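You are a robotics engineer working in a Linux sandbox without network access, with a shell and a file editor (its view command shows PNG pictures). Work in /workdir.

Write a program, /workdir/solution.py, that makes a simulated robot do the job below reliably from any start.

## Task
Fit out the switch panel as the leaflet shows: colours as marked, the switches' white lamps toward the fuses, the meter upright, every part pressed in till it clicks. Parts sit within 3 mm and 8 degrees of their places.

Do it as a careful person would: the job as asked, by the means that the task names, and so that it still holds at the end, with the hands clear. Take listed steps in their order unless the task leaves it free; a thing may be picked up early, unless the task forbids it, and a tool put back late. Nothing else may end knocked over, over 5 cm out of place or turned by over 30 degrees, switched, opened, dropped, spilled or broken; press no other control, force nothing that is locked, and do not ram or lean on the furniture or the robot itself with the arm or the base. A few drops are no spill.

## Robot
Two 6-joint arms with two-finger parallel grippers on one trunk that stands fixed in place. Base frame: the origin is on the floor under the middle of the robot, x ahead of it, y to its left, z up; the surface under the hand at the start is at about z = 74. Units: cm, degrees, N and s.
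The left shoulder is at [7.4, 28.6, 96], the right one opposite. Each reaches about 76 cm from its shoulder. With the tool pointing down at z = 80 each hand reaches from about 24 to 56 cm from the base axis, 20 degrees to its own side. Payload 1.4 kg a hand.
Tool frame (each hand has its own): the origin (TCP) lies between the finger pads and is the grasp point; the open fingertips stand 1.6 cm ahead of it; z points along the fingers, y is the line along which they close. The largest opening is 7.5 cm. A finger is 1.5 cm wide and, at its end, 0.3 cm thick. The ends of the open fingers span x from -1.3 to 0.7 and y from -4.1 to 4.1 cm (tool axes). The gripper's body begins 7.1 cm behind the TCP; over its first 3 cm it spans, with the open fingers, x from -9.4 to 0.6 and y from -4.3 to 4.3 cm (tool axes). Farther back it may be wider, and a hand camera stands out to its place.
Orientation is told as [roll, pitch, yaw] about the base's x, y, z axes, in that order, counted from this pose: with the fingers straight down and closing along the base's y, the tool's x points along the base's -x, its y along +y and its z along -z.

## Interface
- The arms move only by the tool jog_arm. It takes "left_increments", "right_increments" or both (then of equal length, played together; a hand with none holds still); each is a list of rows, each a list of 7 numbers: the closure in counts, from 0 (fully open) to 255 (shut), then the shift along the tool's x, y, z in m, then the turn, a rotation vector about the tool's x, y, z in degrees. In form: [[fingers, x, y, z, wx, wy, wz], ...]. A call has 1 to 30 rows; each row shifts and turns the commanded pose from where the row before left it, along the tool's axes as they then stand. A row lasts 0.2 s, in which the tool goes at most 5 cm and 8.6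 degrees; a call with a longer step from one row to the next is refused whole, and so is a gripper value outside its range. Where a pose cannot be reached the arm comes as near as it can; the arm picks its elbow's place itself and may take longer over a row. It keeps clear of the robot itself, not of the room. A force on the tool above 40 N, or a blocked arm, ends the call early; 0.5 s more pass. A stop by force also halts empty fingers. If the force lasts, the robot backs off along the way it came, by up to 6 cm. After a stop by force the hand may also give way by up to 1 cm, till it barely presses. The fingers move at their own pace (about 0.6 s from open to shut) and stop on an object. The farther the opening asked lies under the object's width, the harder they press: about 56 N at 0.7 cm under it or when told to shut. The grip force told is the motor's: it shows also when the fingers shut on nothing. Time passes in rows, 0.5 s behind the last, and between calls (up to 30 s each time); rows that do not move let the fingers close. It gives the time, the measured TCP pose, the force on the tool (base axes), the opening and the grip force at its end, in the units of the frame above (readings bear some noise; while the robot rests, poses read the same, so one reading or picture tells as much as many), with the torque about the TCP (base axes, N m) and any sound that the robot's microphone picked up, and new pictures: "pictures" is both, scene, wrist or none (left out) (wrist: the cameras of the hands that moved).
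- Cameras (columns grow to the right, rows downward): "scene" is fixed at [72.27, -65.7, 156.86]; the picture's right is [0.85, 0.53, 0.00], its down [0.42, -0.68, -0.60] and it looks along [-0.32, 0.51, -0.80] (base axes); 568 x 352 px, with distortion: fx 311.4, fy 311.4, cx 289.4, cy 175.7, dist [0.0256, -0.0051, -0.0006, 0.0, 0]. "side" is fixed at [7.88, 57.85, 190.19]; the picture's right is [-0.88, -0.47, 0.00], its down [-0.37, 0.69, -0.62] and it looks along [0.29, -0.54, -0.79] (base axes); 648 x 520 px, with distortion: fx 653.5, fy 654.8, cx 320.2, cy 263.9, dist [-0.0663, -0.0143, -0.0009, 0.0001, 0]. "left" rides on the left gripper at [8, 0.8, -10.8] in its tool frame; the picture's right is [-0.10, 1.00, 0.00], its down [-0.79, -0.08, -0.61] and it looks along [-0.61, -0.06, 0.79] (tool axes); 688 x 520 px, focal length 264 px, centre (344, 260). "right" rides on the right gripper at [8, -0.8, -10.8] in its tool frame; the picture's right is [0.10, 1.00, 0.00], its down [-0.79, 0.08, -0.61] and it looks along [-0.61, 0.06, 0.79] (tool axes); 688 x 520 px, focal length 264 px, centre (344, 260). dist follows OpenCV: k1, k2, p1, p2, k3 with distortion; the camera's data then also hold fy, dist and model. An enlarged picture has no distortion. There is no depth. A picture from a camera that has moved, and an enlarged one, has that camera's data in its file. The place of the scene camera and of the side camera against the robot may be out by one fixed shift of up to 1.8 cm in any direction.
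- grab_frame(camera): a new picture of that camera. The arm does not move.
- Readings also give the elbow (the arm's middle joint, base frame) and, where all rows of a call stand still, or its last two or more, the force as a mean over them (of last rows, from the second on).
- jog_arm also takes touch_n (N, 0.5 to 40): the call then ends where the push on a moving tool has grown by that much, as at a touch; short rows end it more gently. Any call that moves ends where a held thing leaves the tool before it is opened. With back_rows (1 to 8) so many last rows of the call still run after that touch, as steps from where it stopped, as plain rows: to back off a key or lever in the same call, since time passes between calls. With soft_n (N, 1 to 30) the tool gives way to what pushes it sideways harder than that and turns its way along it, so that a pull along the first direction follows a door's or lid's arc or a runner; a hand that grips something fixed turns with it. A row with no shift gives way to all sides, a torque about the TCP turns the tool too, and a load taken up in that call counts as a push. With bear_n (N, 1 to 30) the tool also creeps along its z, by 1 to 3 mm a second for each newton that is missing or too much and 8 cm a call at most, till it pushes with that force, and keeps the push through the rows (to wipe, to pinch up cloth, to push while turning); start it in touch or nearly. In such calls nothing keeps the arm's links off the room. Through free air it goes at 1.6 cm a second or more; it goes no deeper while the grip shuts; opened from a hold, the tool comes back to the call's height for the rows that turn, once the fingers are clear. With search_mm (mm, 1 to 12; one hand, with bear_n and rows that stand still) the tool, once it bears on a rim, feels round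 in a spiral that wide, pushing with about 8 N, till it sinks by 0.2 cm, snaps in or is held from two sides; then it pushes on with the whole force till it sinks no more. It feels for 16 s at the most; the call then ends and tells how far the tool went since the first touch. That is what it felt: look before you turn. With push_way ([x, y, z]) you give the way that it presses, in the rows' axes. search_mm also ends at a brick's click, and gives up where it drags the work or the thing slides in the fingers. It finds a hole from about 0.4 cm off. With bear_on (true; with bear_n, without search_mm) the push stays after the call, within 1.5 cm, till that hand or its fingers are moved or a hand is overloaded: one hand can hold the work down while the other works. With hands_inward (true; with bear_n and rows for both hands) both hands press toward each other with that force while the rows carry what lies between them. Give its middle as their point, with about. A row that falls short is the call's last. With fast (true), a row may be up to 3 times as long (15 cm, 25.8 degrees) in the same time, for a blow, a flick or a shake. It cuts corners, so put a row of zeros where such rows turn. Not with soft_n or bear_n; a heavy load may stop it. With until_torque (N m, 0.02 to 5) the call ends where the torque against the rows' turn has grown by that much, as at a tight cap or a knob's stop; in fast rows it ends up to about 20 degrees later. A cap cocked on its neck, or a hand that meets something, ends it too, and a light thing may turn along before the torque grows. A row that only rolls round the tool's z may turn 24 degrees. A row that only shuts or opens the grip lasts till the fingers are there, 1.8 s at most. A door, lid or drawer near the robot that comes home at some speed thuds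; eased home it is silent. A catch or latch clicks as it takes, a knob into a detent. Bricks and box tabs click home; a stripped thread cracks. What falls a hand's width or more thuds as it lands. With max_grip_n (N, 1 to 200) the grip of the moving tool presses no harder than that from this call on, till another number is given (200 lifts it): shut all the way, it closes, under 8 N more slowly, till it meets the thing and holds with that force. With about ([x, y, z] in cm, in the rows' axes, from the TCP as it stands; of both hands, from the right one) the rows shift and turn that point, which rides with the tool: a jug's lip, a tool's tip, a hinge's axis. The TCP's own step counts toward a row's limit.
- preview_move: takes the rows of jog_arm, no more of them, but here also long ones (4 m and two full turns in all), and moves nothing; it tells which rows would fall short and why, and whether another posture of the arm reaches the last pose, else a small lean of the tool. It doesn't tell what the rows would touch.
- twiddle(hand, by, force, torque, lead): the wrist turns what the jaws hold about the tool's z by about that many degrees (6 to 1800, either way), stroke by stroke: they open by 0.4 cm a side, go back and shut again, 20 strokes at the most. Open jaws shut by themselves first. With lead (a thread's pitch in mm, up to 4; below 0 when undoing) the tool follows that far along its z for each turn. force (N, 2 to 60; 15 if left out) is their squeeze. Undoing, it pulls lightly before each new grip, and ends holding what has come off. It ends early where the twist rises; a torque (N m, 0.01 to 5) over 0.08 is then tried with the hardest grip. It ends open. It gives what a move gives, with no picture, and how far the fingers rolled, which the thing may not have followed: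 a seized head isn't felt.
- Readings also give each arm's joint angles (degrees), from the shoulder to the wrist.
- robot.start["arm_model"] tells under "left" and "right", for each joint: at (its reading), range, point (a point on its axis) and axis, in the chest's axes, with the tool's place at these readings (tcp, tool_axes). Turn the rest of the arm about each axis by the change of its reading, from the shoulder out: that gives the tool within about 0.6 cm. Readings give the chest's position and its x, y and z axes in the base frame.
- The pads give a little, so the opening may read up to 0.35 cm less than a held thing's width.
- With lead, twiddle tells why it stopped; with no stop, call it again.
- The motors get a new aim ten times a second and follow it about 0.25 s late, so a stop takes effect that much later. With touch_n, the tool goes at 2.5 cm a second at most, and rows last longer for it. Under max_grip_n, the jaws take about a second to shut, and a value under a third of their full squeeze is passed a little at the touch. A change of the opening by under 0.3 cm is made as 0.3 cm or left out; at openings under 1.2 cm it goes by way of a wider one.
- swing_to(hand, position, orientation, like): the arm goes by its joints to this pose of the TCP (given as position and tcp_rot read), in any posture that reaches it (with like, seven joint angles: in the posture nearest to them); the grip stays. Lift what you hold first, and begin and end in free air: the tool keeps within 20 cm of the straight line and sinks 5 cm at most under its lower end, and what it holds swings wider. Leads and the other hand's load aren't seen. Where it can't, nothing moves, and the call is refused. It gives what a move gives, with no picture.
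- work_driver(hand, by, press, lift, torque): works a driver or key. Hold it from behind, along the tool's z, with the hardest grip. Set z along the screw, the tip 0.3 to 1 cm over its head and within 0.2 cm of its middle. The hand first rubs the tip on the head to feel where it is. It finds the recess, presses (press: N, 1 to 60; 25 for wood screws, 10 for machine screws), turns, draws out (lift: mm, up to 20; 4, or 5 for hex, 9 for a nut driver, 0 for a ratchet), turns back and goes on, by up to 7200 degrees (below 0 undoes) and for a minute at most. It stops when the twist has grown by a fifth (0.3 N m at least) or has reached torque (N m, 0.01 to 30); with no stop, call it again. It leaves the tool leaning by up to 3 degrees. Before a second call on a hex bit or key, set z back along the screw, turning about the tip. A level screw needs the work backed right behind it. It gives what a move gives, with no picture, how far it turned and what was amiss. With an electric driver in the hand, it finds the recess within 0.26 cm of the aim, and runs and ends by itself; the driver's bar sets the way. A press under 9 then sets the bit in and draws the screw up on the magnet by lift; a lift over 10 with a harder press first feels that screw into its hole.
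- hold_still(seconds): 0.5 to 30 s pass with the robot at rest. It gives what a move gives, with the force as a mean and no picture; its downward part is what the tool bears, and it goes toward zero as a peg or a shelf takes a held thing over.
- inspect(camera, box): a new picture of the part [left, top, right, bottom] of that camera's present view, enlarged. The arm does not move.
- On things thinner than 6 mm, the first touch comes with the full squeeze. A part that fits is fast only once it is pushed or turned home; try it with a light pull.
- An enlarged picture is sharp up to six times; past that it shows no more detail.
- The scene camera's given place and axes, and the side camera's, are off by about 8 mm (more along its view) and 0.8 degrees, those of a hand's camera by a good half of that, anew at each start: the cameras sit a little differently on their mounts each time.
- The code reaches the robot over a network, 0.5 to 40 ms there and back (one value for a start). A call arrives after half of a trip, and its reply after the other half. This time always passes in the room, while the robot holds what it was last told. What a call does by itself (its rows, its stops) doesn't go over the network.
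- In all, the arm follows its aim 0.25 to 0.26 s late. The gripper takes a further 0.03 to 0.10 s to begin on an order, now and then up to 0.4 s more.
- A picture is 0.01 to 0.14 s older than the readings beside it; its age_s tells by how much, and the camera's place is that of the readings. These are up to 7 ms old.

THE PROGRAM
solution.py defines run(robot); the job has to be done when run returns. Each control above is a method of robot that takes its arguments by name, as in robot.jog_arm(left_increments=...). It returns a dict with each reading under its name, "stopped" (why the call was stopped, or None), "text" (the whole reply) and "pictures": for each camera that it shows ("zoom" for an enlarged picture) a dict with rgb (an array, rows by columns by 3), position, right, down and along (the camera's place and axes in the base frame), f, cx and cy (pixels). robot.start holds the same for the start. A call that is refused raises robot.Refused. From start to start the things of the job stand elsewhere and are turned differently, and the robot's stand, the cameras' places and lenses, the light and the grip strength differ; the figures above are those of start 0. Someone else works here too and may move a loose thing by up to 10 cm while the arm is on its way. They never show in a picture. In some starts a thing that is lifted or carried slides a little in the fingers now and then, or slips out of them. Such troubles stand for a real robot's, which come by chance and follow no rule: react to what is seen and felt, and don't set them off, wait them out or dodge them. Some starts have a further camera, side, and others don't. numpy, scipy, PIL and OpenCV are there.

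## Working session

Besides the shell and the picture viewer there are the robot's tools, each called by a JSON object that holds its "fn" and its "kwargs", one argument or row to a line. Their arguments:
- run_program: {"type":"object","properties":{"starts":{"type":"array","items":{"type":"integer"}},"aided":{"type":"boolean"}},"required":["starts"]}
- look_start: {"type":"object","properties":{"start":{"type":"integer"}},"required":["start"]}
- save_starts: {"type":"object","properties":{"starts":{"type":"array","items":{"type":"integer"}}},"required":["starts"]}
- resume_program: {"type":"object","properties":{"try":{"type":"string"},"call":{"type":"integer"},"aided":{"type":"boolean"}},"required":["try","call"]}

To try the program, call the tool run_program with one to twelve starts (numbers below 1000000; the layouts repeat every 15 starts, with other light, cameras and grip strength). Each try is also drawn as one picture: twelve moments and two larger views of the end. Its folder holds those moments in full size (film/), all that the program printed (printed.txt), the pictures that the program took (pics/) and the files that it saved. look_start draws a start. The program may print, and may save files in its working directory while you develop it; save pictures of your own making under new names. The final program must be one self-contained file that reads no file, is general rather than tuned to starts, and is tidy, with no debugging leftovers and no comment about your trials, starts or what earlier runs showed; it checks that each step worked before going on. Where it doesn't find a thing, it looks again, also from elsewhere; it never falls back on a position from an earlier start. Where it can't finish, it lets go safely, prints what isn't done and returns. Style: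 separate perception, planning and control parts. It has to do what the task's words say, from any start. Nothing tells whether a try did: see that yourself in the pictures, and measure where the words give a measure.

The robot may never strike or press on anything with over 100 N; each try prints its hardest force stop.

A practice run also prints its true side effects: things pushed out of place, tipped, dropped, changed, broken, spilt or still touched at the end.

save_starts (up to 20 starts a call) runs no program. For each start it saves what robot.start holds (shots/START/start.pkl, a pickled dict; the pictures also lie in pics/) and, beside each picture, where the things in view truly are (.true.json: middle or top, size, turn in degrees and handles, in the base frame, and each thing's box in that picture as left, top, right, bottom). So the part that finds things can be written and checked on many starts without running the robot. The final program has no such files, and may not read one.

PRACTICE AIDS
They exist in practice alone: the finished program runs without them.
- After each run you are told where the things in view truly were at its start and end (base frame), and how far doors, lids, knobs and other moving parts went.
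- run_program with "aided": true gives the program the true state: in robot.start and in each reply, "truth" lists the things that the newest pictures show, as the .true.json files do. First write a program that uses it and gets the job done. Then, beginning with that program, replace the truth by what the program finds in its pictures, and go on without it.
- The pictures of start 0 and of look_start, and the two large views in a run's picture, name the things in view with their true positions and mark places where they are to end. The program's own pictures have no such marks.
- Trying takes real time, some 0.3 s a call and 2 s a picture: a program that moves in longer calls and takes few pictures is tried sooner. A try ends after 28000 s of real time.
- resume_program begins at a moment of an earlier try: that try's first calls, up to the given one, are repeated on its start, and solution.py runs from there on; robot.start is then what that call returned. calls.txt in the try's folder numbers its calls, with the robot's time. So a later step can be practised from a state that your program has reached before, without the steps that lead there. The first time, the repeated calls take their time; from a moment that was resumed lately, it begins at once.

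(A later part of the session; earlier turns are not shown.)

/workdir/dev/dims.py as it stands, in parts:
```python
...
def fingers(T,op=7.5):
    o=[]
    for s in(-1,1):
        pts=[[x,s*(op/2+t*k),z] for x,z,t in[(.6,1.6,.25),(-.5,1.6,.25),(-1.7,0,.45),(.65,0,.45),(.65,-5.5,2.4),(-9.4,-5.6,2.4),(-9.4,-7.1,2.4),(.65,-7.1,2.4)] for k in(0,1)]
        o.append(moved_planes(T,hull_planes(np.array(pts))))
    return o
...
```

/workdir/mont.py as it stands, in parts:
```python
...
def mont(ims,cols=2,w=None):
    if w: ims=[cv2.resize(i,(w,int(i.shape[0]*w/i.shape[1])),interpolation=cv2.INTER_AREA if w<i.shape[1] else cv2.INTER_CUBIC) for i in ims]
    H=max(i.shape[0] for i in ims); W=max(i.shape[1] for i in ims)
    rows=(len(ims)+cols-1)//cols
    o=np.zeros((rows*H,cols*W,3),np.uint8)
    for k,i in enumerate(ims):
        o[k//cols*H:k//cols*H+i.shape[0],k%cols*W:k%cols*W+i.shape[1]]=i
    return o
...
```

```bash
cd /workdir && cat > dev/lg.sh <<'EOF'
#!/bin/bash
# usage: dev/lg.sh run_dir [from-regex]
grep -v "^   TEXT \[\"\(left\|right\) joints allow a turn about the tool's z of: [^']*\"\(, 'stops so far: [^']*'\)\?\] None" runs/$1/log.txt | cut -c1-${W:-200} | sed -n "/${2:-.}/,\$p"
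EOF
chmod +x dev/lg.sh; dev/lg.sh 023_start11 found; echo ======; dev/lg.sh 023_start7 found
```

```text
found 12 [40] 84.15136218070984
   f21 track blue switch su0.60 sh0.96 in1.0 [ 0.42 -0.35 -0.18 -0.   -0.07 -0.2 ] 0.2s
   f22 track blue switch su0.44 sh0.82 in1.0 [-1.11  0.36 -0.85  0.04  0.04 -0.24] 0.2s
[85s c42 r99] carry blue switch turn right w3.50 lean11>11 at[31.33  3.18] to[ 31.45 -34.71] tip[-0.21  0.    1.75]
   f23 track blue switch su0.48 sh0.84 in1.0 [ 0.32 -0.55  0.6  -0.09 -0.09  0.26] 0.2s
   -> reach miss [-0.05 -0.06  0.05]
   f24 track blue switch su0.25 sh0.84 in1.0 [-0.05 -0.36  0.43  0.02  0.09  0.07] 0.2s
   f25 held_finding blue switch su0.23 sh0.84 in0.9 [ 0.5  -0.34  0.13  0.01  0.    0.  ] 0.1s
   -> picked open3.42 vs plan [-0.41 -0.61 -0.44  0.05 -0.01  0.04]
[129s c56 r123] put_down 
   f26 held_finding blue switch su0.49 sh0.93 in0.9 [-0.12 -0.33 -0.07  0.01 -0.    0.01] 0.1s
   f27 track blue switch su0.59 sh0.92 in1.0 [-0.27  0.09  0.52 -0.14  0.12  0.02] 0.2s
   f28 track blue switch su0.57 sh0.87 in1.0 [ 0.2  -0.2   0.37  0.11 -0.13  0.02] 0.2s
[155s c66 r146] carry blue switch turn right w3.36 lean36>48 at[ 31.46 -34.64] to[ 30.43 -36.12] tip[-0.21  0.    2.92]
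   f29 track blue switch su0.68 sh0.82 in1.0 [-0.48  0.38  0.09 -0.07 -0.05  0.07] 0.2s
   -> reach miss [-0.01 -0.09  0.01]
   f30 track blue switch su0.71 sh0.97 in1.0 [ 0.01 -0.41 -0.03  0.01 -0.02  0.03] 0.2s
   f31 held_finding blue switch su0.75 sh0.90 in1.0 [ 0.46 -0.95  0.71  0.03  0.03  0.  ] 0.1s
   -> picked open3.30 vs plan [-0.22  1.46 -0.82 -0.02 -0.    0.06]
[178s c76 r163] put_down 
   f32 held_finding blue switch su0.28 sh0.90 in1.0 [ 0.08  0.29 -0.17 -0.02 -0.01 -0.  ] 0.1s
   f33 track blue switch su0.56 sh0.96 in1.0 [-0.6   0.39  0.02 -0.11 -0.01 -0.06] 0.2s
   f34 track blue switch su0.31 sh0.80 in1.0 [-1.2  -0.58 -0.99  0.11 -0.06 -0.05] 0.2s
[209s c87 r191] carry blue switch fit right w1.95 lean8>9 at[ 30.51 -36.24] to[45.9  -3.72] tip[0.   0.   2.63]
   f35 track blue switch su0.46 sh0.93 in1.0 [ 0.77 -2.45 -0.65  0.21  0.05  0.05] 0.2s
   -> reach miss [ 0.22 -0.02  0.16]
   f36 track blue switch su0.39 sh0.83 in1.0 [ 0.33  1.45  0.32 -0.06  0.   -0.  ] 0.2s
   -> reach miss [ 0.04 -0.02 -0.08]
   f37 track blue switch su0.37 sh0.95 in1.0 [-0.   -0.89 -0.67  0.06 -0.01  0.02] 0.2s
   f38 held_finding blue switch su0.35 sh0.92 in0.9 [ 0.16 -0.74 -0.32  0.03  0.01  0.01] 0.1s
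   -> picked open1.82 vs plan [ 0.78 -0.19  0.2   0.03  0.02 -0.11]
[245s c103 r215] insert 
   f39 held_finding blue switch su0.59 sh0.97 in0.8 [-0.37  0.42 -0.07 -0.01 -0.04  0.03] 0.1s
   f40 panel [ 0.   -0.03 -0.17  0.1   0.   -0.09]
   -> reach miss [0.02 0.04 0.03]
   -> enter [1. 1.] depth0.71 rel[-0.47  0.42  0.06 -0.11 -0.13 -0.74] lean9
   f41 panel [ 0.   -0.06  0.17 -0.08 -0.05 -0.05]
   f42 plugged_finding blue switch su0.57 sh0.93 in0.9 [2.64 0.28 0.17 0.02 0.17 1.25] 0.5s
[284s c118 r253] press blue switch
   f43 panel [-0.15  0.19  0.05 -0.06  0.   -0.08]
   -> reach miss [-0.07 -0.    0.02]
     push 3 tip[ 0.03  0.25 -0.02] z80.49 bend[ 0.05  0.65  0.81 -0.17  0.79  0.02] F[-3.4, -1.5, 1.4]
     push 6 tip[ 0.07  0.21 -0.05] z80.42 bend[ 0.07  1.71  1.18  0.06  1.59 -0.02] F[-1.3, -0.8, 4.8]
     push 9 tip[-0.06  0.17 -0.47] z79.93 bend[-0.01  2.35  1.41  0.39  2.38 -0.07] F[1.8, 1.5, 7.6]
     push 12 tip[-0.04  0.28 -0.13] z79.78 bend[-0.08  3.83  1.79  0.45  3.37 -0.21] F[0.3, 0.0, 11.0]
     push 15 tip[-0.02  0.24 -0.06] z79.70 bend[-0.03  4.91  2.32  0.42  4.29 -0.25] F[0.3, 0.2, 13.6]
     push 18 tip[ 0.    0.25 -0.05] z79.63 bend[-0.    5.8   3.06  0.31  5.29 -0.3 ] F[1.6, 1.6, 17.8]
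     push 21 tip[-0.03  0.28 -0.05] z79.56 bend[-0.05  6.96  3.26  0.63  6.2  -0.34] F[-0.3, -0.3, 20.7]
   TEXT ["right joints allow a turn about the tool's z of: [30.0, -200.0]", 'heard: snap'] None
     push 24 tip[-0.1   0.25 -0.34] z79.20 bend[-0.04  7.65  3.67  0.82  7.2  -0.38] F[-1.2, -0.3, 22.2]
     push 27 tip[-0.24  0.26 -0.2 ] z79.07 bend[-0.13  8.55  4.7   0.01  8.09 -0.43] F[-3.1, -0.4, 25.4]
     push 30 tip[-0.29  0.16 -0.5 ] z78.76 bend[-0.06  9.31  4.96  0.34  8.98 -0.48] F[1.3, 0.8, 27.4]
   TEXT ["right joints allow a turn about the tool's z of: [30.0, -200.0]", 'stops so far: 1', 'stopped in row 6 (right hand): the arm was blocked (hand on something outside); the commanded pose is no
SETBACK stopped in row 6 (right hand): the arm was blocked (hand on something outside); the commanded pose is now the measured one
   f44 track volt meter su0.72 sh0.97 in1.0 [ 2.08  0.05 -0.01 -0.02  0.07 -0.07] 0.3s
   f45 track volt meter su0.40 sh0.74 in1.0 [-2.1  -0.09 -0.03  0.03 -0.07 -0.05] 0.3s
[333s c141 r300] carry volt meter fit right w5.00 lean5>6 at[ 47.68 -40.09] to[ 51.45 -18.98] tip[ 0.   -0.26  1.64]
   f46 track volt meter su0.74 sh1.00 in1.0 [ 0.83  0.08 -0.   -0.03  0.21 -0.04] 0.3s
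   -> reach miss [0.25 0.03 0.32]
   f47 track volt meter su0.73 sh0.99 in1.0 [ 0.04  0.13 -0.08 -0.04 -0.03  0.03] 0.2s
   -> reach miss [ 0.05 -0.14  0.02]
   f48 track volt meter su0.71 sh1.00 in1.0 [0.03 0.01 0.02 0.02 0.02 0.01] 0.2s
   f49 held_finding volt meter su0.71 sh1.00 in0.9 [ 0.09 -0.19  0.02 -0.    0.01 -0.01] 0.1s
   -> picked open4.93 vs plan [ 0.19  0.08 -0.04  0.03  0.02  0.02]
[374s c157 r327] insert 
   f50 held_finding volt meter su0.64 sh0.88 in0.9 [ 0.06  0.21  0.13 -0.01  0.01 -0.01] 0.1s
   f51 panel [-0.01 -0.03  0.06 -0.01 -0.03 -0.08]
   -> reach miss [ 0.04 -0.03 -0.01]
   -> enter [ 1. -1.] depth1.00 rel[ 0.03  0.37  0.07 -0.02  0.05 -1.03] lean6
   f52 panel [ 0.02 -0.08 -0.13  0.01  0.01 -0.08]
   f53 plugged_finding volt meter su0.74 sh0.88 in0.7 [0.86 0.47 0.15 0.   0.15 0.8 ] 0.5s
[408s c170 r360] press volt meter
   f54 panel [-0.37 -0.21 -0.01  0.18  0.06 -0.14]
   -> reach miss [0.06 0.07 0.  ]
     push 3 tip[ 0.18 -0.05  0.19] z79.66 bend[ 0.01  1.07  0.54 -0.08 -0.58  0.16] F[-1.7, -0.2, 3.7]
     push 6 tip[ 0.17 -0.01  0.15] z79.62 bend[-0.02  2.09  0.89  0.18 -1.39  0.06] F[-2.1, -0.2, 6.1]
     push 9 tip[0.18 0.03 0.15] z79.61 bend[-0.06  3.04  1.45  0.25 -2.24  0.16] F[-0.8, 0.5, 8.6]
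     push 12 tip[ 0.21 -0.08  0.11] z79.57 bend[ 0.1   3.95  2.01  0.33 -3.04  0.16] F[-2.1, 0.0, 11.1]
     push 15 tip[ 0.18 -0.    0.04] z79.50 bend[-0.02  4.8   2.58  0.4  -3.96  0.07] F[-2.0, -0.9, 14.7]
     push 18 tip[0.19 0.08 0.04] z79.50 bend[-0.09  5.76  3.14  0.51 -4.78  0.07] F[1.2, 0.0, 17.8]
     push 21 tip[ 0.24 -0.07 -0.01] z79.45 bend[ 0.12  6.68  3.65  0.64 -5.61  0.17] F[1.7, -0.4, 20.2]
     push 24 tip[ 0.12  0.07 -0.59] z78.85 bend[ 0.01  6.9   4.26  0.93 -6.22  0.18] F[1.8, -1.1, 19.6]
   TEXT ["right joints allow a turn about the tool's z of: [220.0, -20.0]", 'heard: snap', 'stops so far: 1'] None
     push 27 tip[-0.03  0.05 -0.32] z78.52 bend[-0.09  8.43  4.33  0.85 -7.24  0.07] F[-1.0, -0.4, 25.6]
     push 30 tip[-0.11  0.   -0.42] z78.24 bend[-0.05  9.18  5.03  0.63 -8.07  0.08] F[1.9, 0.0, 29.4]
     push 33 tip[-0.15 -0.12 -0.61] z78.06 bend[ 0.14 10.02  5.37  0.88 -8.8   0.17] F[0.5, 0.1, 29.9]
   TEXT ["right joints allow a turn about the tool's z of: [220.0, -20.0]", 'stops so far: 2', 'stopped in row 3 (right hand): the arm was blocked (hand on something outside); the commanded pose is no
SETBACK stopped in row 3 (right hand): the arm was blocked (hand on something outside); the commanded pose is now the measured one
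   f55 panel [ 0.11  0.09  0.   -0.16 -0.   -0.04]
   f56 plugged_finding volt meter su0.54 sh0.83 in0.3 [-0.4   0.59  0.08 -0.1  -0.03 -0.07] 0.5s
[455s c192 r394] press volt meter
   f57 panel [ 0.03  0.24  0.07 -0.05 -0.08 -0.03]
   -> reach miss [-0.05 -0.   -0.18]
     push 3 tip[0.09 0.28 0.09] z78.76 bend[-0.11  0.78  0.8  -0.39  0.74 -0.21] F[1.4, -0.7, 3.0]
     push 6 tip[0.1  0.14 0.05] z78.72 bend[ 0.05  1.8   1.12 -0.31  1.59 -0.11] F[-0.6, 0.3, 6.9]
     push 9 tip[0.09 0.12 0.06] z78.72 bend[ 0.06  2.8   1.57 -0.39  2.41 -0.11] F[-3.3, -0.1, 8.3]
     push 12 tip[0.1  0.18 0.04] z78.71 bend[-0.02  3.73  2.13 -0.48  3.23 -0.11] F[-0.3, -0.4, 11.9]
     push 15 tip[ 0.1  0.2 -0. ] z78.66 bend[-0.05  4.76  2.42 -0.34  4.07 -0.1 ] F[0.9, -0.3, 14.3]
     push 18 tip[0.11 0.18 0.01] z78.67 bend[-0.01  5.62  3.14 -0.63  4.98 -0.09] F[0.4, 0.6, 17.8]
     push 21 tip[ 0.05  0.1  -0.07] z78.60 bend[ 0.07  6.79  3.1  -0.34  5.82 -0.09] F[2.1, 0.5, 22.1]
     push 24 tip[ 0.09  0.13 -0.03] z78.63 bend[ 0.01  7.65  3.91 -0.64  6.63 -0.09] F[-0.5, 0.6, 23.0]
     push 27 tip[-0.04  0.12 -0.15] z78.52 bend[ 0.03  8.34  4.64 -1.13  7.55 -0.09] F[-0.2, -0.4, 26.1]
     push 30 tip[-0.09  0.09 -0.26] z78.41 bend[ 0.05  9.65  4.27 -0.5   8.38 -0.17] F[2.8, 0.7, 29.1]
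     push 33 tip[-0.23  0.13 -0.59] z78.07 bend[-0.02  9.95  5.23 -0.97  9.23 -0.08] F[1.8, 0.8, 30.4]
   TEXT ["right joints allow a turn about the tool's z of: [30.0, -210.0]", 'stops so far: 3', 'stopped in row 4 (right hand): the arm was blocked (hand on something outside); the commanded pose is no
SETBACK stopped in row 4 (right hand): the arm was blocked (hand on something outside); the commanded pose is now the measured one
   f58 panel [ 0.14  0.1  -0.13  0.16  0.13  0.  ]
   f59 plugged_finding volt meter su0.55 sh0.91 in0.4 [-0.69 -0.23 -0.09 -0.01 -0.04 -0.  ] 0.5s
[505s c217 r429] press volt meter
   f60 panel [ 0.1   0.24  0.07 -0.11 -0.05 -0.03]
   -> reach miss [-0.02 -0.07 -0.01]
     push 3 tip[-0.11  0.25  0.04] z78.78 bend[-0.01  0.81  0.61 -0.53  0.77  0.06] F[-0.4, -0.4, 1.6]
     push 6 tip[-0.12  0.27  0.04] z78.77 bend[-0.08  1.82  1.08 -0.43  1.56  0.05] F[1.7, -0.9, 5.0]
     push 9 tip[-0.08  0.23  0.01] z78.75 bend[-0.04  2.93  1.29  0.01  2.45  0.04] F[2.2, 0.5, 9.2]
     push 12 tip[-0.09  0.27 -0.02] z78.71 bend[-0.1   3.88  1.76  0.18  3.38  0.04] F[1.5, -0.3, 11.5]
     push 15 tip[-0.1   0.24 -0.04] z78.69 bend[-0.04  4.85  2.21  0.28  4.36  0.02] F[-0.8, -0.5, 14.9]
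     push 18 tip[-0.11  0.19 -0.04] z78.70 bend[ 0.02  5.55  3.25 -0.21  5.28  0.02] F[-2.2, 0.0, 16.9]
     push 21 tip[-0.11  0.19 -0.07] z78.67 bend[ 0.04  6.42  3.89 -0.22  6.27  0.01] F[1.8, 0.1, 20.5]
     push 24 tip[-0.22  0.26 -0.14] z78.60 bend[-0.07  7.54  3.94  0.15  7.18  0.  ] F[-0.9, 0.1, 22.8]
     push 27 tip[-0.26  0.25 -0.19] z78.54 bend[-0.07  8.15  5.01 -0.35  8.08 -0.01] F[1.9, -0.3, 26.5]
     push 30 tip[-0.43  0.2  -0.57] z78.17 bend[-0.02  9.06  4.73  0.39  9.07 -0.01] F[-0.2, 0.0, 27.8]
     push 33 tip[-0.43  0.19 -0.64] z78.09 bend[-0.06  9.74  5.65  0.15  9.88 -0.02] F[0.5, 1.4, 30.5]
   TEXT ["right joints allow a turn about the tool's z of: [20.0, -220.0]", 'stops so far: 4', 'stopped in row 4 (right hand): the arm was blocked (hand on something outside); the commanded pose is no
SETBACK stopped in row 4 (right hand): the arm was blocked (hand on something outside); the commanded pose is now the measured one
======
found 12 [24] 61.79005789756775
   f13 track master key su0.81 sh1.00 in1.0 [-0.22  0.05  0.85 -0.06  0.11 -0.14] 0.2s
[58s c26 r70] carry master key turn right w1.20 lean2>1 at[ 48.64 -28.34] to[ 40.52 -28.23] tip[0.   0.74 0.64]
   f14 track master key su0.74 sh1.00 in1.0 [ 0.87  0.23 -1.03  0.04  0.04  0.17] 0.1s
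   -> reach miss [-0.03 -0.07 -0.03]
   f15 track master key su0.64 sh1.00 in1.0 [ 0.19 -0.08  0.08 -0.04  0.    0.07] 0.2s
   f16 held_finding master key su0.47 sh0.97 in0.7 [-0.21  0.1  -0.38 -0.   -0.08 -0.12] 0.1s
   -> picked open1.87 vs plan [ 0.39  0.07 -0.05  0.08  0.01 -0.13]
[86s c37 r87] put_down 
   f17 held_finding master key su0.58 sh1.00 in0.7 [-0.54  0.26 -0.23 -0.   -0.08 -0.1 ] 0.1s
   f18 track master key su0.77 sh1.00 in1.0 [ 0.87 -0.86 -0.16  0.02  0.12 -0.02] 0.2s
[106s c46 r103] carry master key fit right w2.95 lean37>72 at[ 40.52 -28.21] to[ 46.36 -11.06] tip[0.   0.   2.84]
   f19 track master key su0.83 sh1.00 in1.0 [-0.34  0.17 -0.03  0.06  0.02  0.07] 0.1s
   -> reach miss [ 0.06 -0.02  0.04]
   f20 track master key su0.82 sh1.00 in1.0 [ 0.4  -0.15  0.11 -0.    0.06 -0.13] 0.1s
   f21 held_finding master key su0.84 sh1.00 in1.0 [-0.23 -0.25 -0.82  0.   -0.   -0.01] 0.1s
   -> picked open2.92 vs plan [0.85 0.1  0.02 0.05 0.03 0.21]
[128s c57 r117] insert 
   f22 held_finding master key su-0.08 sh0.75 in1.0 [ 0.58 -0.17  0.23 -0.01  0.1   0.02] 0.4s
   f23 panel None
   f24 panel [-0.25 -0.03  0.2  -0.26 -0.31 -0.15]
   -> reach miss [0.09 0.04 0.16]
   -> enter [-1.  1.] depth-0.04 rel[-1.85  0.19 -0.13 -0.36  0.64 -0.04] lean70
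   f25 held_finding master key su0.27 sh0.86 in1.0 [-5.99  0.07 -0.17 -0.01 -0.32  0.03] 0.1s
   f26 panel None
   f27 panel [-0.23 -0.04 -0.41  0.08  0.08 -0.15]
SETBACK the master key sits badly in the hand
   f28 held_finding master key su0.54 sh0.86 in1.0 [-0.95  0.04 -0.09 -0.   -0.09 -0.02] 0.1s
[172s c76 r165] put_down 
   f29 held_finding master key su0.84 sh1.00 in1.0 [ 0.23 -0.11  0.52  0.01 -0.01 -0.01] 0.1s
   f30 track master key su0.82 sh1.00 in1.0 [-0.5  -1.03  0.02  0.01  0.1  -0.05] 0.2s
[198s c86 r188] carry master key turn right w1.20 lean1>1 at[ 40.58 -28.3 ] to[32.45 -1.7 ] tip[0.   0.74 0.64]
   f31 track master key su0.75 sh0.98 in1.0 [ 1.85  0.09 -0.41 -0.04  0.13  0.15] 0.2s
   -> reach miss [ 0.05 -0.03  0.04]
   f32 track master key su0.67 sh0.97 in1.0 [ 0.12  0.16 -0.15 -0.    0.    0.14] 0.2s
   f33 held_finding master key su0.11 sh0.00 in0.4 [-0.42 -0.09 -0.15  0.   -0.17  0.09] 0.4s
   -> picked open1.12 vs plan [ 0.   -0.05  0.   -0.1   0.    0.09]
[221s c97 r205] put_down 
   f34 held_finding master key su0.09 sh0.00 in0.4 [-0.49 -0.05 -0.08  0.   -0.17  0.09] 0.5s
   f35 track master key su0.76 sh1.00 in1.0 [ 0.83 -0.43 -0.32  0.02  0.1   0.06] 0.2s
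[249s c107 r227] carry master key fit left w2.95 lean37>72 at[32.39 -1.59] to[ 46.1  -10.87] tip[0.   0.   2.84]
   f36 track master key su0.81 sh1.00 in1.0 [ 0.41  0.06 -0.15  0.1   0.09 -0.1 ] 0.1s
   -> reach miss [-0.    0.02 -0.05]
   f37 track master key su0.82 sh0.97 in1.0 [-0.11  0.03  0.07 -0.01  0.04 -0.  ] 0.2s
   f38 held_finding master key su0.84 sh0.98 in1.0 [-0.92 -0.16  1.01  0.02  0.01  0.02] 0.1s
   -> picked open2.92 vs plan [-0.91  0.86 -0.46 -0.03 -0.03  0.07]
[279s c120 r248] insert 
   f39 held_finding master key su-0.09 sh0.73 in1.0 [ 0.54 -0.28  0.59  0.02  0.04 -0.  ] 0.4s
   f40 panel None
   f41 panel None
SETBACK the panel is not where it was
   f42 track fuse cover su0.53 sh0.90 in1.0 [ 0.53  1.75 -0.3  -0.12  0.18 -0.01] 0.8s
[327s c136 r308] carry fuse cover fetch left w2.13 lean12>12 at[60.39 29.51] to[28.    0.01] tip[0.42 0.02 1.54]
   TEXT ["left joints allow a turn about the tool's z of: [100.0, -140.0]", 'heard: thud'] None
   f43 track fuse cover su0.70 sh0.92 in1.0 [ 0.05  0.36 -0.05  0.04 -0.08  0.01] 0.6s
   -> reach miss [0.01 0.01 0.03]
   f44 track fuse cover su0.59 sh0.93 in1.0 [-0.25  0.08 -0.11 -0.07 -0.01 -0.  ] 0.5s
   f45 held_finding fuse cover su0.40 sh0.51 in0.9 [ 2.99 -2.62 -1.14 -0.04  0.09  0.34] 1.0s
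   -> picked open2.20 vs plan [-12.07  -0.16  -2.72  -0.09  -0.35   0.07]
[358s c145 r332] put_down 
   f46 held_finding fuse cover su0.47 sh0.80 in0.9 [ 8.46  1.12 -1.3  -0.07  0.31 -0.24] 1.0s
   f47 track fuse cover su0.68 sh0.98 in1.0 [-0.61  0.24  0.53  0.07 -0.03  0.08] 0.5s
[385s c155 r357] carry fuse cover fit right w2.06 lean30>30 at[27.77  0.33] to[52.38 -0.72] tip[2.38 0.   1.62]
   f48 track fuse cover su0.54 sh0.88 in1.0 [-0.97  0.5  -0.21 -0.05 -0.03 -0.05] 0.6s
   -> reach miss [-0.02 -0.12 -0.06]
   f49 track fuse cover su0.29 sh0.89 in1.0 [ 0.16  0.02  0.08 -0.04 -0.01  0.04] 0.5s
   -> reach miss [ 0.02 -0.02 -0.  ]
   f50 track fuse cover su0.13 sh0.88 in1.0 [ 0.06 -0.01 -0.02  0.02 -0.02  0.  ] 0.5s
   f51 held_finding fuse cover su0.55 sh0.81 in0.9 [-0.    0.08 -0.04 -0.04 -0.01 -0.  ] 0.1s
   -> picked open2.09 vs plan [ 0.02  0.    0.04 -0.03  0.01  0.02]
[421s c170 r379] insert 
   f52 held_finding fuse cover su0.52 sh0.85 in0.9 [ 0.01 -4.48 -0.1   0.25  0.01 -0.27] 0.1s
   f53 panel [-0.05  0.16 -0.02 -0.    0.02 -0.03]
   -> reach miss [0.22 0.08 0.17]
   -> enter [1. 1.] depth0.98 rel[ 0.96 -0.75 -0.03  0.31  0.03 -1.04] lean34
   f54 panel [ 0.04 -0.01  0.08  0.02 -0.05 -0.07]
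   f55 plugged_finding fuse cover su0.62 sh1.00 in0.5 [ 0.07  0.16  0.16  0.04 -0.02  0.22] 0.9s
[458s c184 r409] press fuse cover
   f56 panel [ 0.05 -0.03 -0.03  0.04  0.08 -0.04]
   -> reach miss [0.06 0.06 0.01]
     push 3 tip[0.07 0.03 0.01] z80.37 bend[-0.15  1.34 -0.13  0.95 -0.84  0.04] F[3.3, 2.1, 2.0]
     push 6 tip[ 0.12 -0.02 -0.05] z80.28 bend[-0.03  2.33  0.65  1.74 -1.53  0.18] F[2.5, 1.5, 5.2]
     push 9 tip[ 0.21 -0.08  0.02] z80.25 bend[ 0.08  3.1   2.14  1.9  -2.4   0.35] F[1.9, 2.3, 8.7]
     push 12 tip[ 0.08 -0.02 -0.03] z80.18 bend[-0.04  4.27  2.61  2.71 -3.17  0.49] F[-2.6, -2.0, 10.5]
     push 15 tip[ 0.09 -0.02 -0.  ] z80.14 bend[-0.    5.65  2.78  3.95 -3.97  0.64] F[-2.1, -1.7, 14.0]
   TEXT ["right joints allow a turn about the tool's z of: [60.0, -20.0]", 'heard: snap'] None
     push 18 tip[ 0.09 -0.03 -0.1 ] z80.03 bend[-0.01  6.69  3.33  4.93 -4.85  0.7 ] F[1.5, 1.7, 17.7]
     push 21 tip[-0.   -0.02 -0.23] z79.91 bend[-0.02  7.57  4.22  5.44 -5.52  0.85] F[0.1, 0.7, 20.4]
     push 24 tip[-0.08 -0.02 -0.31] z79.83 bend[-0.09  8.78  4.5   6.51 -6.41  0.91] F[-1.5, -1.2, 22.8]
     push 27 tip[-0.03 -0.04 -0.32] z79.81 bend[ 0.02  9.72  5.49  7.13 -7.09  1.07] F[1.9, 0.8, 25.1]
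   TEXT ["right joints allow a turn about the tool's z of: [50.0, -20.0]", 'stops so far: 1', 'stopped in row 6 (right hand): the arm was blocked (hand on something outside); the commanded pose is now
SETBACK stopped in row 6 (right hand): the arm was blocked (hand on something outside); the commanded pose is now the measured one
   f57 panel [ 0.12  0.05  0.06 -0.04 -0.04 -0.04]
   f58 plugged_finding fuse cover su-0.09 sh0.94 in0.5 [-0.15  0.18 -0.05  0.03  0.01  0.08] 0.8s
   f59 panel [-0.06 -0.04 -0.28  0.14  0.05 -0.01]
   f60 plugged_finding fuse cover su0.23 sh0.93 in0.8 [-0.1   0.29  0.21  0.02 -0.03  0.1 ] 0.8s
[506s c207 r442] press fuse cover
   f61 panel [-0.07  0.08  0.1  -0.14 -0.03 -0.06]
   -> reach miss [-0.08  0.03 -0.04]
     push 3 tip[-0.01  0.11 -0.04] z80.18 bend[ 0.14  1.24 -0.08  0.79  0.88 -0.08] F[-6.2, -2.2, 2.2]
     push 6 tip[-0.02  0.16  0.04] z80.18 bend[ 0.09  2.47  0.53  1.51  1.75 -0.14] F[1.4, 1.3, 6.2]
     push 9 tip[-0.03  0.21 -0.04] z80.09 bend[ 0.03  3.43  1.31  2.18  2.61 -0.29] F[1.2, -0.9, 9.0]
     push 12 tip[-0.06  0.25 -0.02] z80.11 bend[-0.02  4.31  2.47  2.43  3.5  -0.44] F[-0.2, -0.5, 11.5]
     push 15 tip[-0.1   0.25 -0.02] z80.11 bend[-0.04  5.14  3.7   2.58  4.38 -0.59] F[0.2, 0.0, 13.8]
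     push 18 tip[-0.14  0.19 -0.1 ] z80.02 bend[ 0.02  6.84  2.96  4.33  5.34 -0.73] F[-1.9, -1.4, 17.6]
     push 21 tip[-0.09  0.14 -0.13] z80.00 bend[ 0.08  8.01  3.43  5.21  6.19 -0.89] F[0.7, 0.3, 20.7]
     push 24 tip[-0.15  0.02 -0.29] z79.84 bend[ 0.21  8.7   4.58  5.35  7.19 -0.93] F[1.0, 0.2, 23.1]
     push 27 tip[-0.2   0.09 -0.31] z79.81 bend[ 0.11  9.93  4.92  6.32  8.06 -1.09] F[0.7, 1.3, 25.8]
   TEXT ["right joints allow a turn about the tool's z of: [30.0, -40.0]", 'stops so far: 2', 'stopped in row 6 (right hand): the arm was blocked (hand on something outside); the commanded pose is now
SETBACK stopped in row 6 (right hand): the arm was blocked (hand on something outside); the commanded pose is now the measured one
```

```bash
cd /workdir && cat mont.py; python3 mont.py v/a.png 4 runs/023_start0/f024.jpg runs/023_start0/f027.jpg runs/023_start0/f030.jpg runs/023_start0/f045.jpg runs/023_start0/f050.jpg runs/023_start0/f054.jpg runs/023_start0/f057.jpg runs/023_start0/f060.jpg 2>&1 | tail -3
```

```text
import sys,cv2,numpy as np
def mont(ims,cols=2,w=None):
    if w: ims=[cv2.resize(i,(w,int(i.shape[0]*w/i.shape[1])),interpolation=cv2.INTER_AREA if w<i.shape[1] else cv2.INTER_CUBIC) for i in ims]
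    H=max(i.shape[0] for i in ims); W=max(i.shape[1] for i in ims)
    rows=(len(ims)+cols-1)//cols
    o=np.zeros((rows*H,cols*W,3),np.uint8)
    for k,i in enumerate(ims):
        o[k//cols*H:k//cols*H+i.shape[0],k%cols*W:k%cols*W+i.shape[1]]=i
    return o
if __name__=='__main__':
    out=sys.argv[1]; cols=int(sys.argv[2]); w=int(sys.argv[3])
    ims=[]
    for f in sys.argv[4:]:
        i=cv2.imread(f)
        cv2.putText(i,f.split('/')[-1][:-4],(3,18),0,0.6,(0,255,255),2)
        ims.append(i)
    cv2.imwrite(out,mont(ims,cols,w or None))
    out=sys.argv[1]; cols=int(sys.argv[2]); w=int(sys.argv[3])
                                              ~~~^^^^^^^^^^^^^
ValueError: invalid literal for int() with base 10: 'runs/023_start0/f024.jpg'
```

```bash
cd /workdir && python3 mont.py v/a.png 4 480 runs/023_start0/f0{24,27,30,45,50,54,57,60}.jpg && python3 mont.py v/b.png 4 480 runs/023_start7/f0{21,22,23,24,25,39,40,41}.jpg
```

```text
(no output)
```

View /workdir/v/a.png

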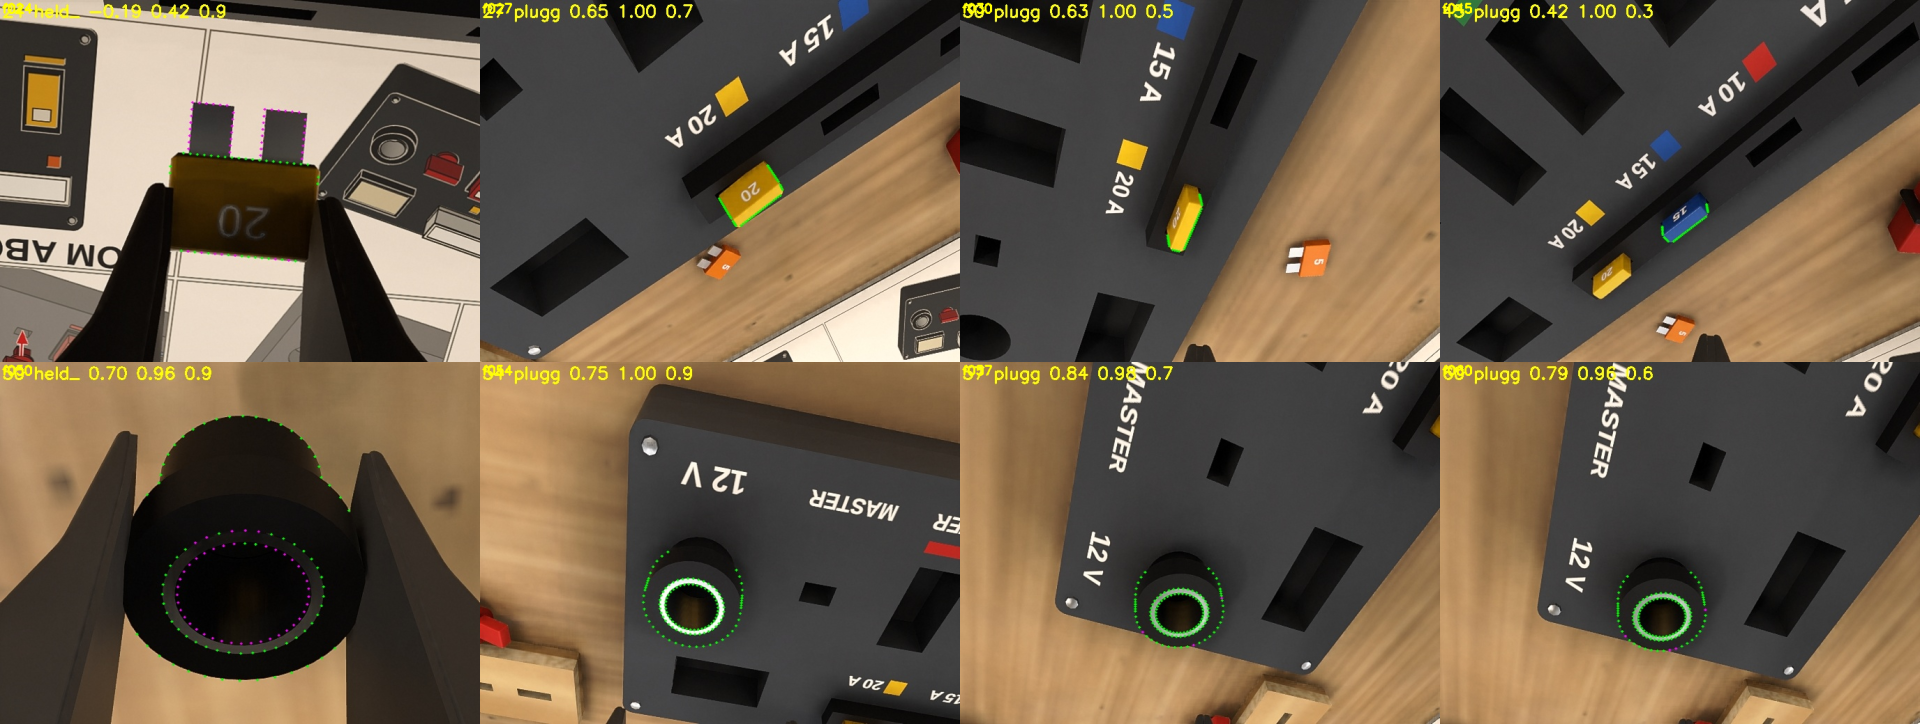

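View /workdir/v/b.png

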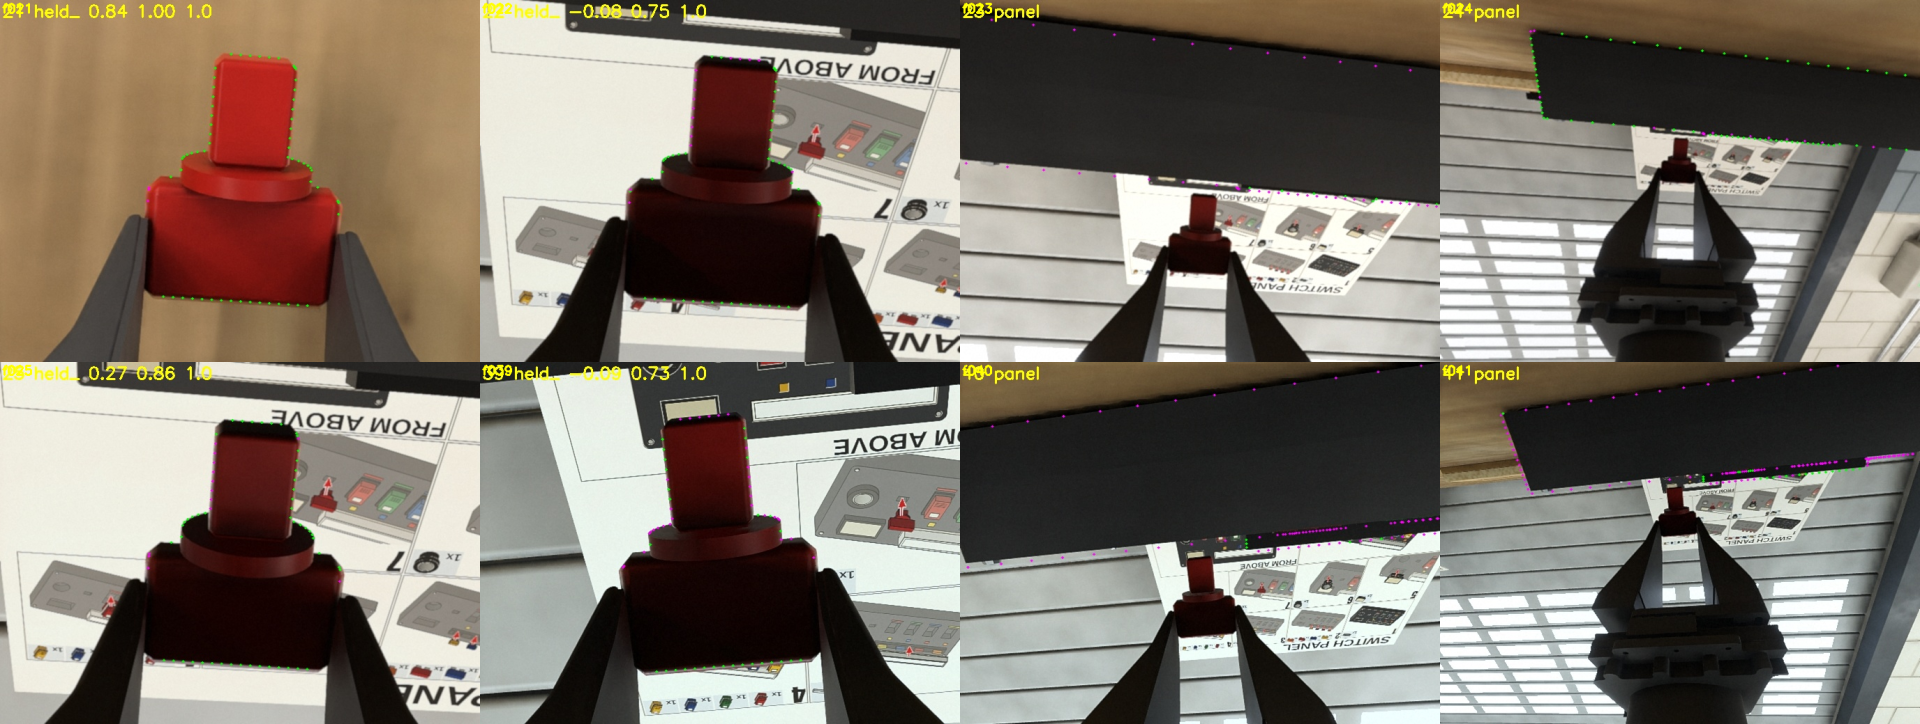

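```bash
cd /workdir
cat dev/t3.py dev/truth.py dev/sv.py dev/dv.py; cat build.py; cat runs/023_start11/calls.txt | sed -n '186,196p'
```

```text
from dv import *
exec(open('truth.py').read())
def true_scene(s,rng):
    d=things(s);p=d['switch panel'];sc=Scene();sc.panel=panel_pose(*p['centre'][:2],p['yaw']);sc.surveyed=True
    for n,k in NAMES.items():
        if n not in d: print('missing',n);continue
        t=d[n];r=k.rests[1+rng.integers(2)] if 'switch' in n else k.rests[0]
        if 'switch' in n: T=turn(EZ,t['yaw']+90-heading(r[:3,1]))@r
        else: T=turn(EZ,t['yaw']-heading(r[:3,0]))@r
        sc.loose[k]=shift([*t['centre'][:2],TABLE])@T
    if 'fuse block' in d: t=d['fuse block'];sc.others[WOODEN_BLOCK]=pose(rot(t['yaw']*EZ),[*t['centre'][:2],TABLE])
    t=d.get('panel leaflet',dict(centre=[81,p['centre'][1]],yaw=-92));sc.others[LEAFLET]=pose(rot((t['yaw']+90)*EZ)@rot(90*EX),[*t['centre'][:2],TABLE])
    return sc
if __name__=='__main__':
  for s in map(int,sys.argv[1:]):
    st=pickle.load(open(f'/workdir/shots/{s}/start.pkl','rb'));ch=[Chain(st,h) for h in HANDS];sc=true_scene(s,np.random.default_rng(s));out=[];B=[];t=time.time()
    for k in PARTS:
        if k not in sc.loose: continue
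        txt=k.name[:3]+k.name.split()[1][:2]+':'
        for _ in range(8):
            tr=next_transfer(ch,sc,k) or (None if k in FUSES else fetching_transfer(ch,sc,k))
            if tr is None:
                d=dragging_touch(ch,sc,k)
                if d is not None:
                    txt+=f' DRAG{d.hand[0]}{d.point[:2].round()}+{d.way[:2].round()}l{tilt_of(d.stance):.0f}m{joint_margin(ch[HANDS.index(d.hand)].joints_for(shift(d.point)@d.stance)):.0f}';sc.loose[k]=shift(d.way)@sc.loose[k];continue
            if tr is None: txt+=f' NONE{sc.loose[k][:2,3].round()}';break
            c=ch[HANDS.index(tr.hand)];a,b=tr.start@tr.grasp,tr.goal@tr.grasp
            txt+=f' {tr.hand[0]}{tilt_of(a):.0f}>{tilt_of(b):.0f}'
            if tr.purpose=='fetch': txt+=f'F{sc.loose[k][:2,3].round()}sk{np.degrees(np.arccos(np.abs(tr.grasp[:3,1]).max())):.0f}m{joint_margin(c.joints_for(a)):.0f}'
            if tr.purpose=="fit": txt+=f'!m{joint_margin(c.joints_for(b)):.0f}';break
            sc.loose[k]=tr.goal
        p=top_of(k,sc.panel@k.seat)+.8*EZ;pr=pressing_touch(ch,sc.bodies(k),p,.8)
        if pr is None: out.append('NOPRESS '+k.name)
        else: c=ch[HANDS.index(pr.hand)];B.append(f'{pr.hand[0]}{tilt_of(pr.stance):.0f}:{14/np.abs(torques(c,c.joints_for(shift(p)@pr.stance),p,-EZ)/STIFFNESS).max():.0f}')
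        del sc.loose[k];sc.fitted[k]=k.seat;out+=[txt] if 'DRAG' in txt or 'NONE' in txt else []
    print(s,sc.panel[:2,3],round(time.time()-t),' | '.join(out),'\n    ',*B,flush=True)
import json,glob,pickle
NAMES={**{f'{c} panel fuse':k for c,k in zip(FUSE_COLOURS,FUSES)},**{f'{c} panel switch':k for c,k in zip(SWITCH_COLOURS,SWITCHES)},'fuse cover':FUSE_COVER,'volt meter':VOLT_METER,'round power outlet':POWER_OUTLET,'master key':MASTER_KEY}
def things(s):
    d={}
    for f in glob.glob(f'/workdir/shots/{s%15}/pics/*.true.json'):
        for t in json.load(open(f))['things']: d[t['name']]=t
    return d
from dv import *
def load(s):
    d=pickle.load(open(f'/workdir/dev/survey/{s}.pkl','rb'));V=[View(*v) for v in d['views']];return d,V[::2],V[1::2]
if __name__=='__main__':
    d,W,Z=load(9);save([v.rgb[:,:,::-1] for v in W],4,480);print([round(z.lens[0,0]/264,1) for z in Z])
import sys; sys.path.insert(0,'/workdir/dev'); sys.path.insert(0,'/workdir')
from sol import *
import pickle,json,time
from mont import mont
np.set_printoptions(precision=2,suppress=True,linewidth=170)
def lens(p): return np.array([[p['f'],0,p['cx']-.5],[0,p['f'],p['cy']-.5],[0,0,1]])
def draw(view,items,txt='',crop=True,reach=0.06):
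    im=cv2.resize(view.rgb[:,:,::-1],None,fx=2,fy=2,interpolation=cv2.INTER_LINEAR);allp=[]
    for shape,T in items:
        pts,n,px,sc,f=find_edges(shape,T,view,reach)
        if not len(pts): continue
        u=view.project(apply(T,pts));allp.append(u)
        for a,b,g in zip(u,px,f):
            ok=g and np.linalg.norm(a-b)<1.5
            cv2.circle(im,tuple(np.round((a*2+.5)*8).astype(int)),14,(0,255,0) if ok else (255,0,255),-1,cv2.LINE_AA,3)
    if crop and allp:
        u=np.concatenate(allp)*2;c=(u.min(0)+u.max(0))/2;r=int(np.ptp(u,axis=0).max()*.6+20)
        M=np.array([[1,0,r-c[0]],[0,1,r-c[1]]]);im=cv2.warpAffine(im,M,(2*r,2*r));im=cv2.resize(im,(500,500),interpolation=cv2.INTER_AREA)
    cv2.putText(im,txt,(3,20),0,.65,(0,255,255),2)
    return im
def save(ims,cols=4,w=400,name='a'): cv2.imwrite(f'/workdir/v/{name}.png',mont(ims,cols,w))
import glob,sys
parts=[open(f).read().strip('\n') for f in sorted(glob.glob('/workdir/src/*.py'))]
text='\n\n\n'.join(parts)+'\n'
open('/workdir/dev/sol.py','w').write(text)
if len(sys.argv)>1:
    extra=''.join('\n\n'+open(f).read() for f in sys.argv[1:] if f!='final')
    open('/workdir/solution.py','w').write(text+extra)
print(len(text.split('\n')),'lines')
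186 444.4 s jog_arm
187 445.5 s jog_arm
188 446.2 s swing_to
189 446.9 s swing_to
190 450.4 s jog_arm
191 454.9 s jog_arm
192 454.9 s inspect
193 456.8 s jog_arm
194 463.4 s jog_arm
195 465.3 s jog_arm
196 466.0 s swing_to
```

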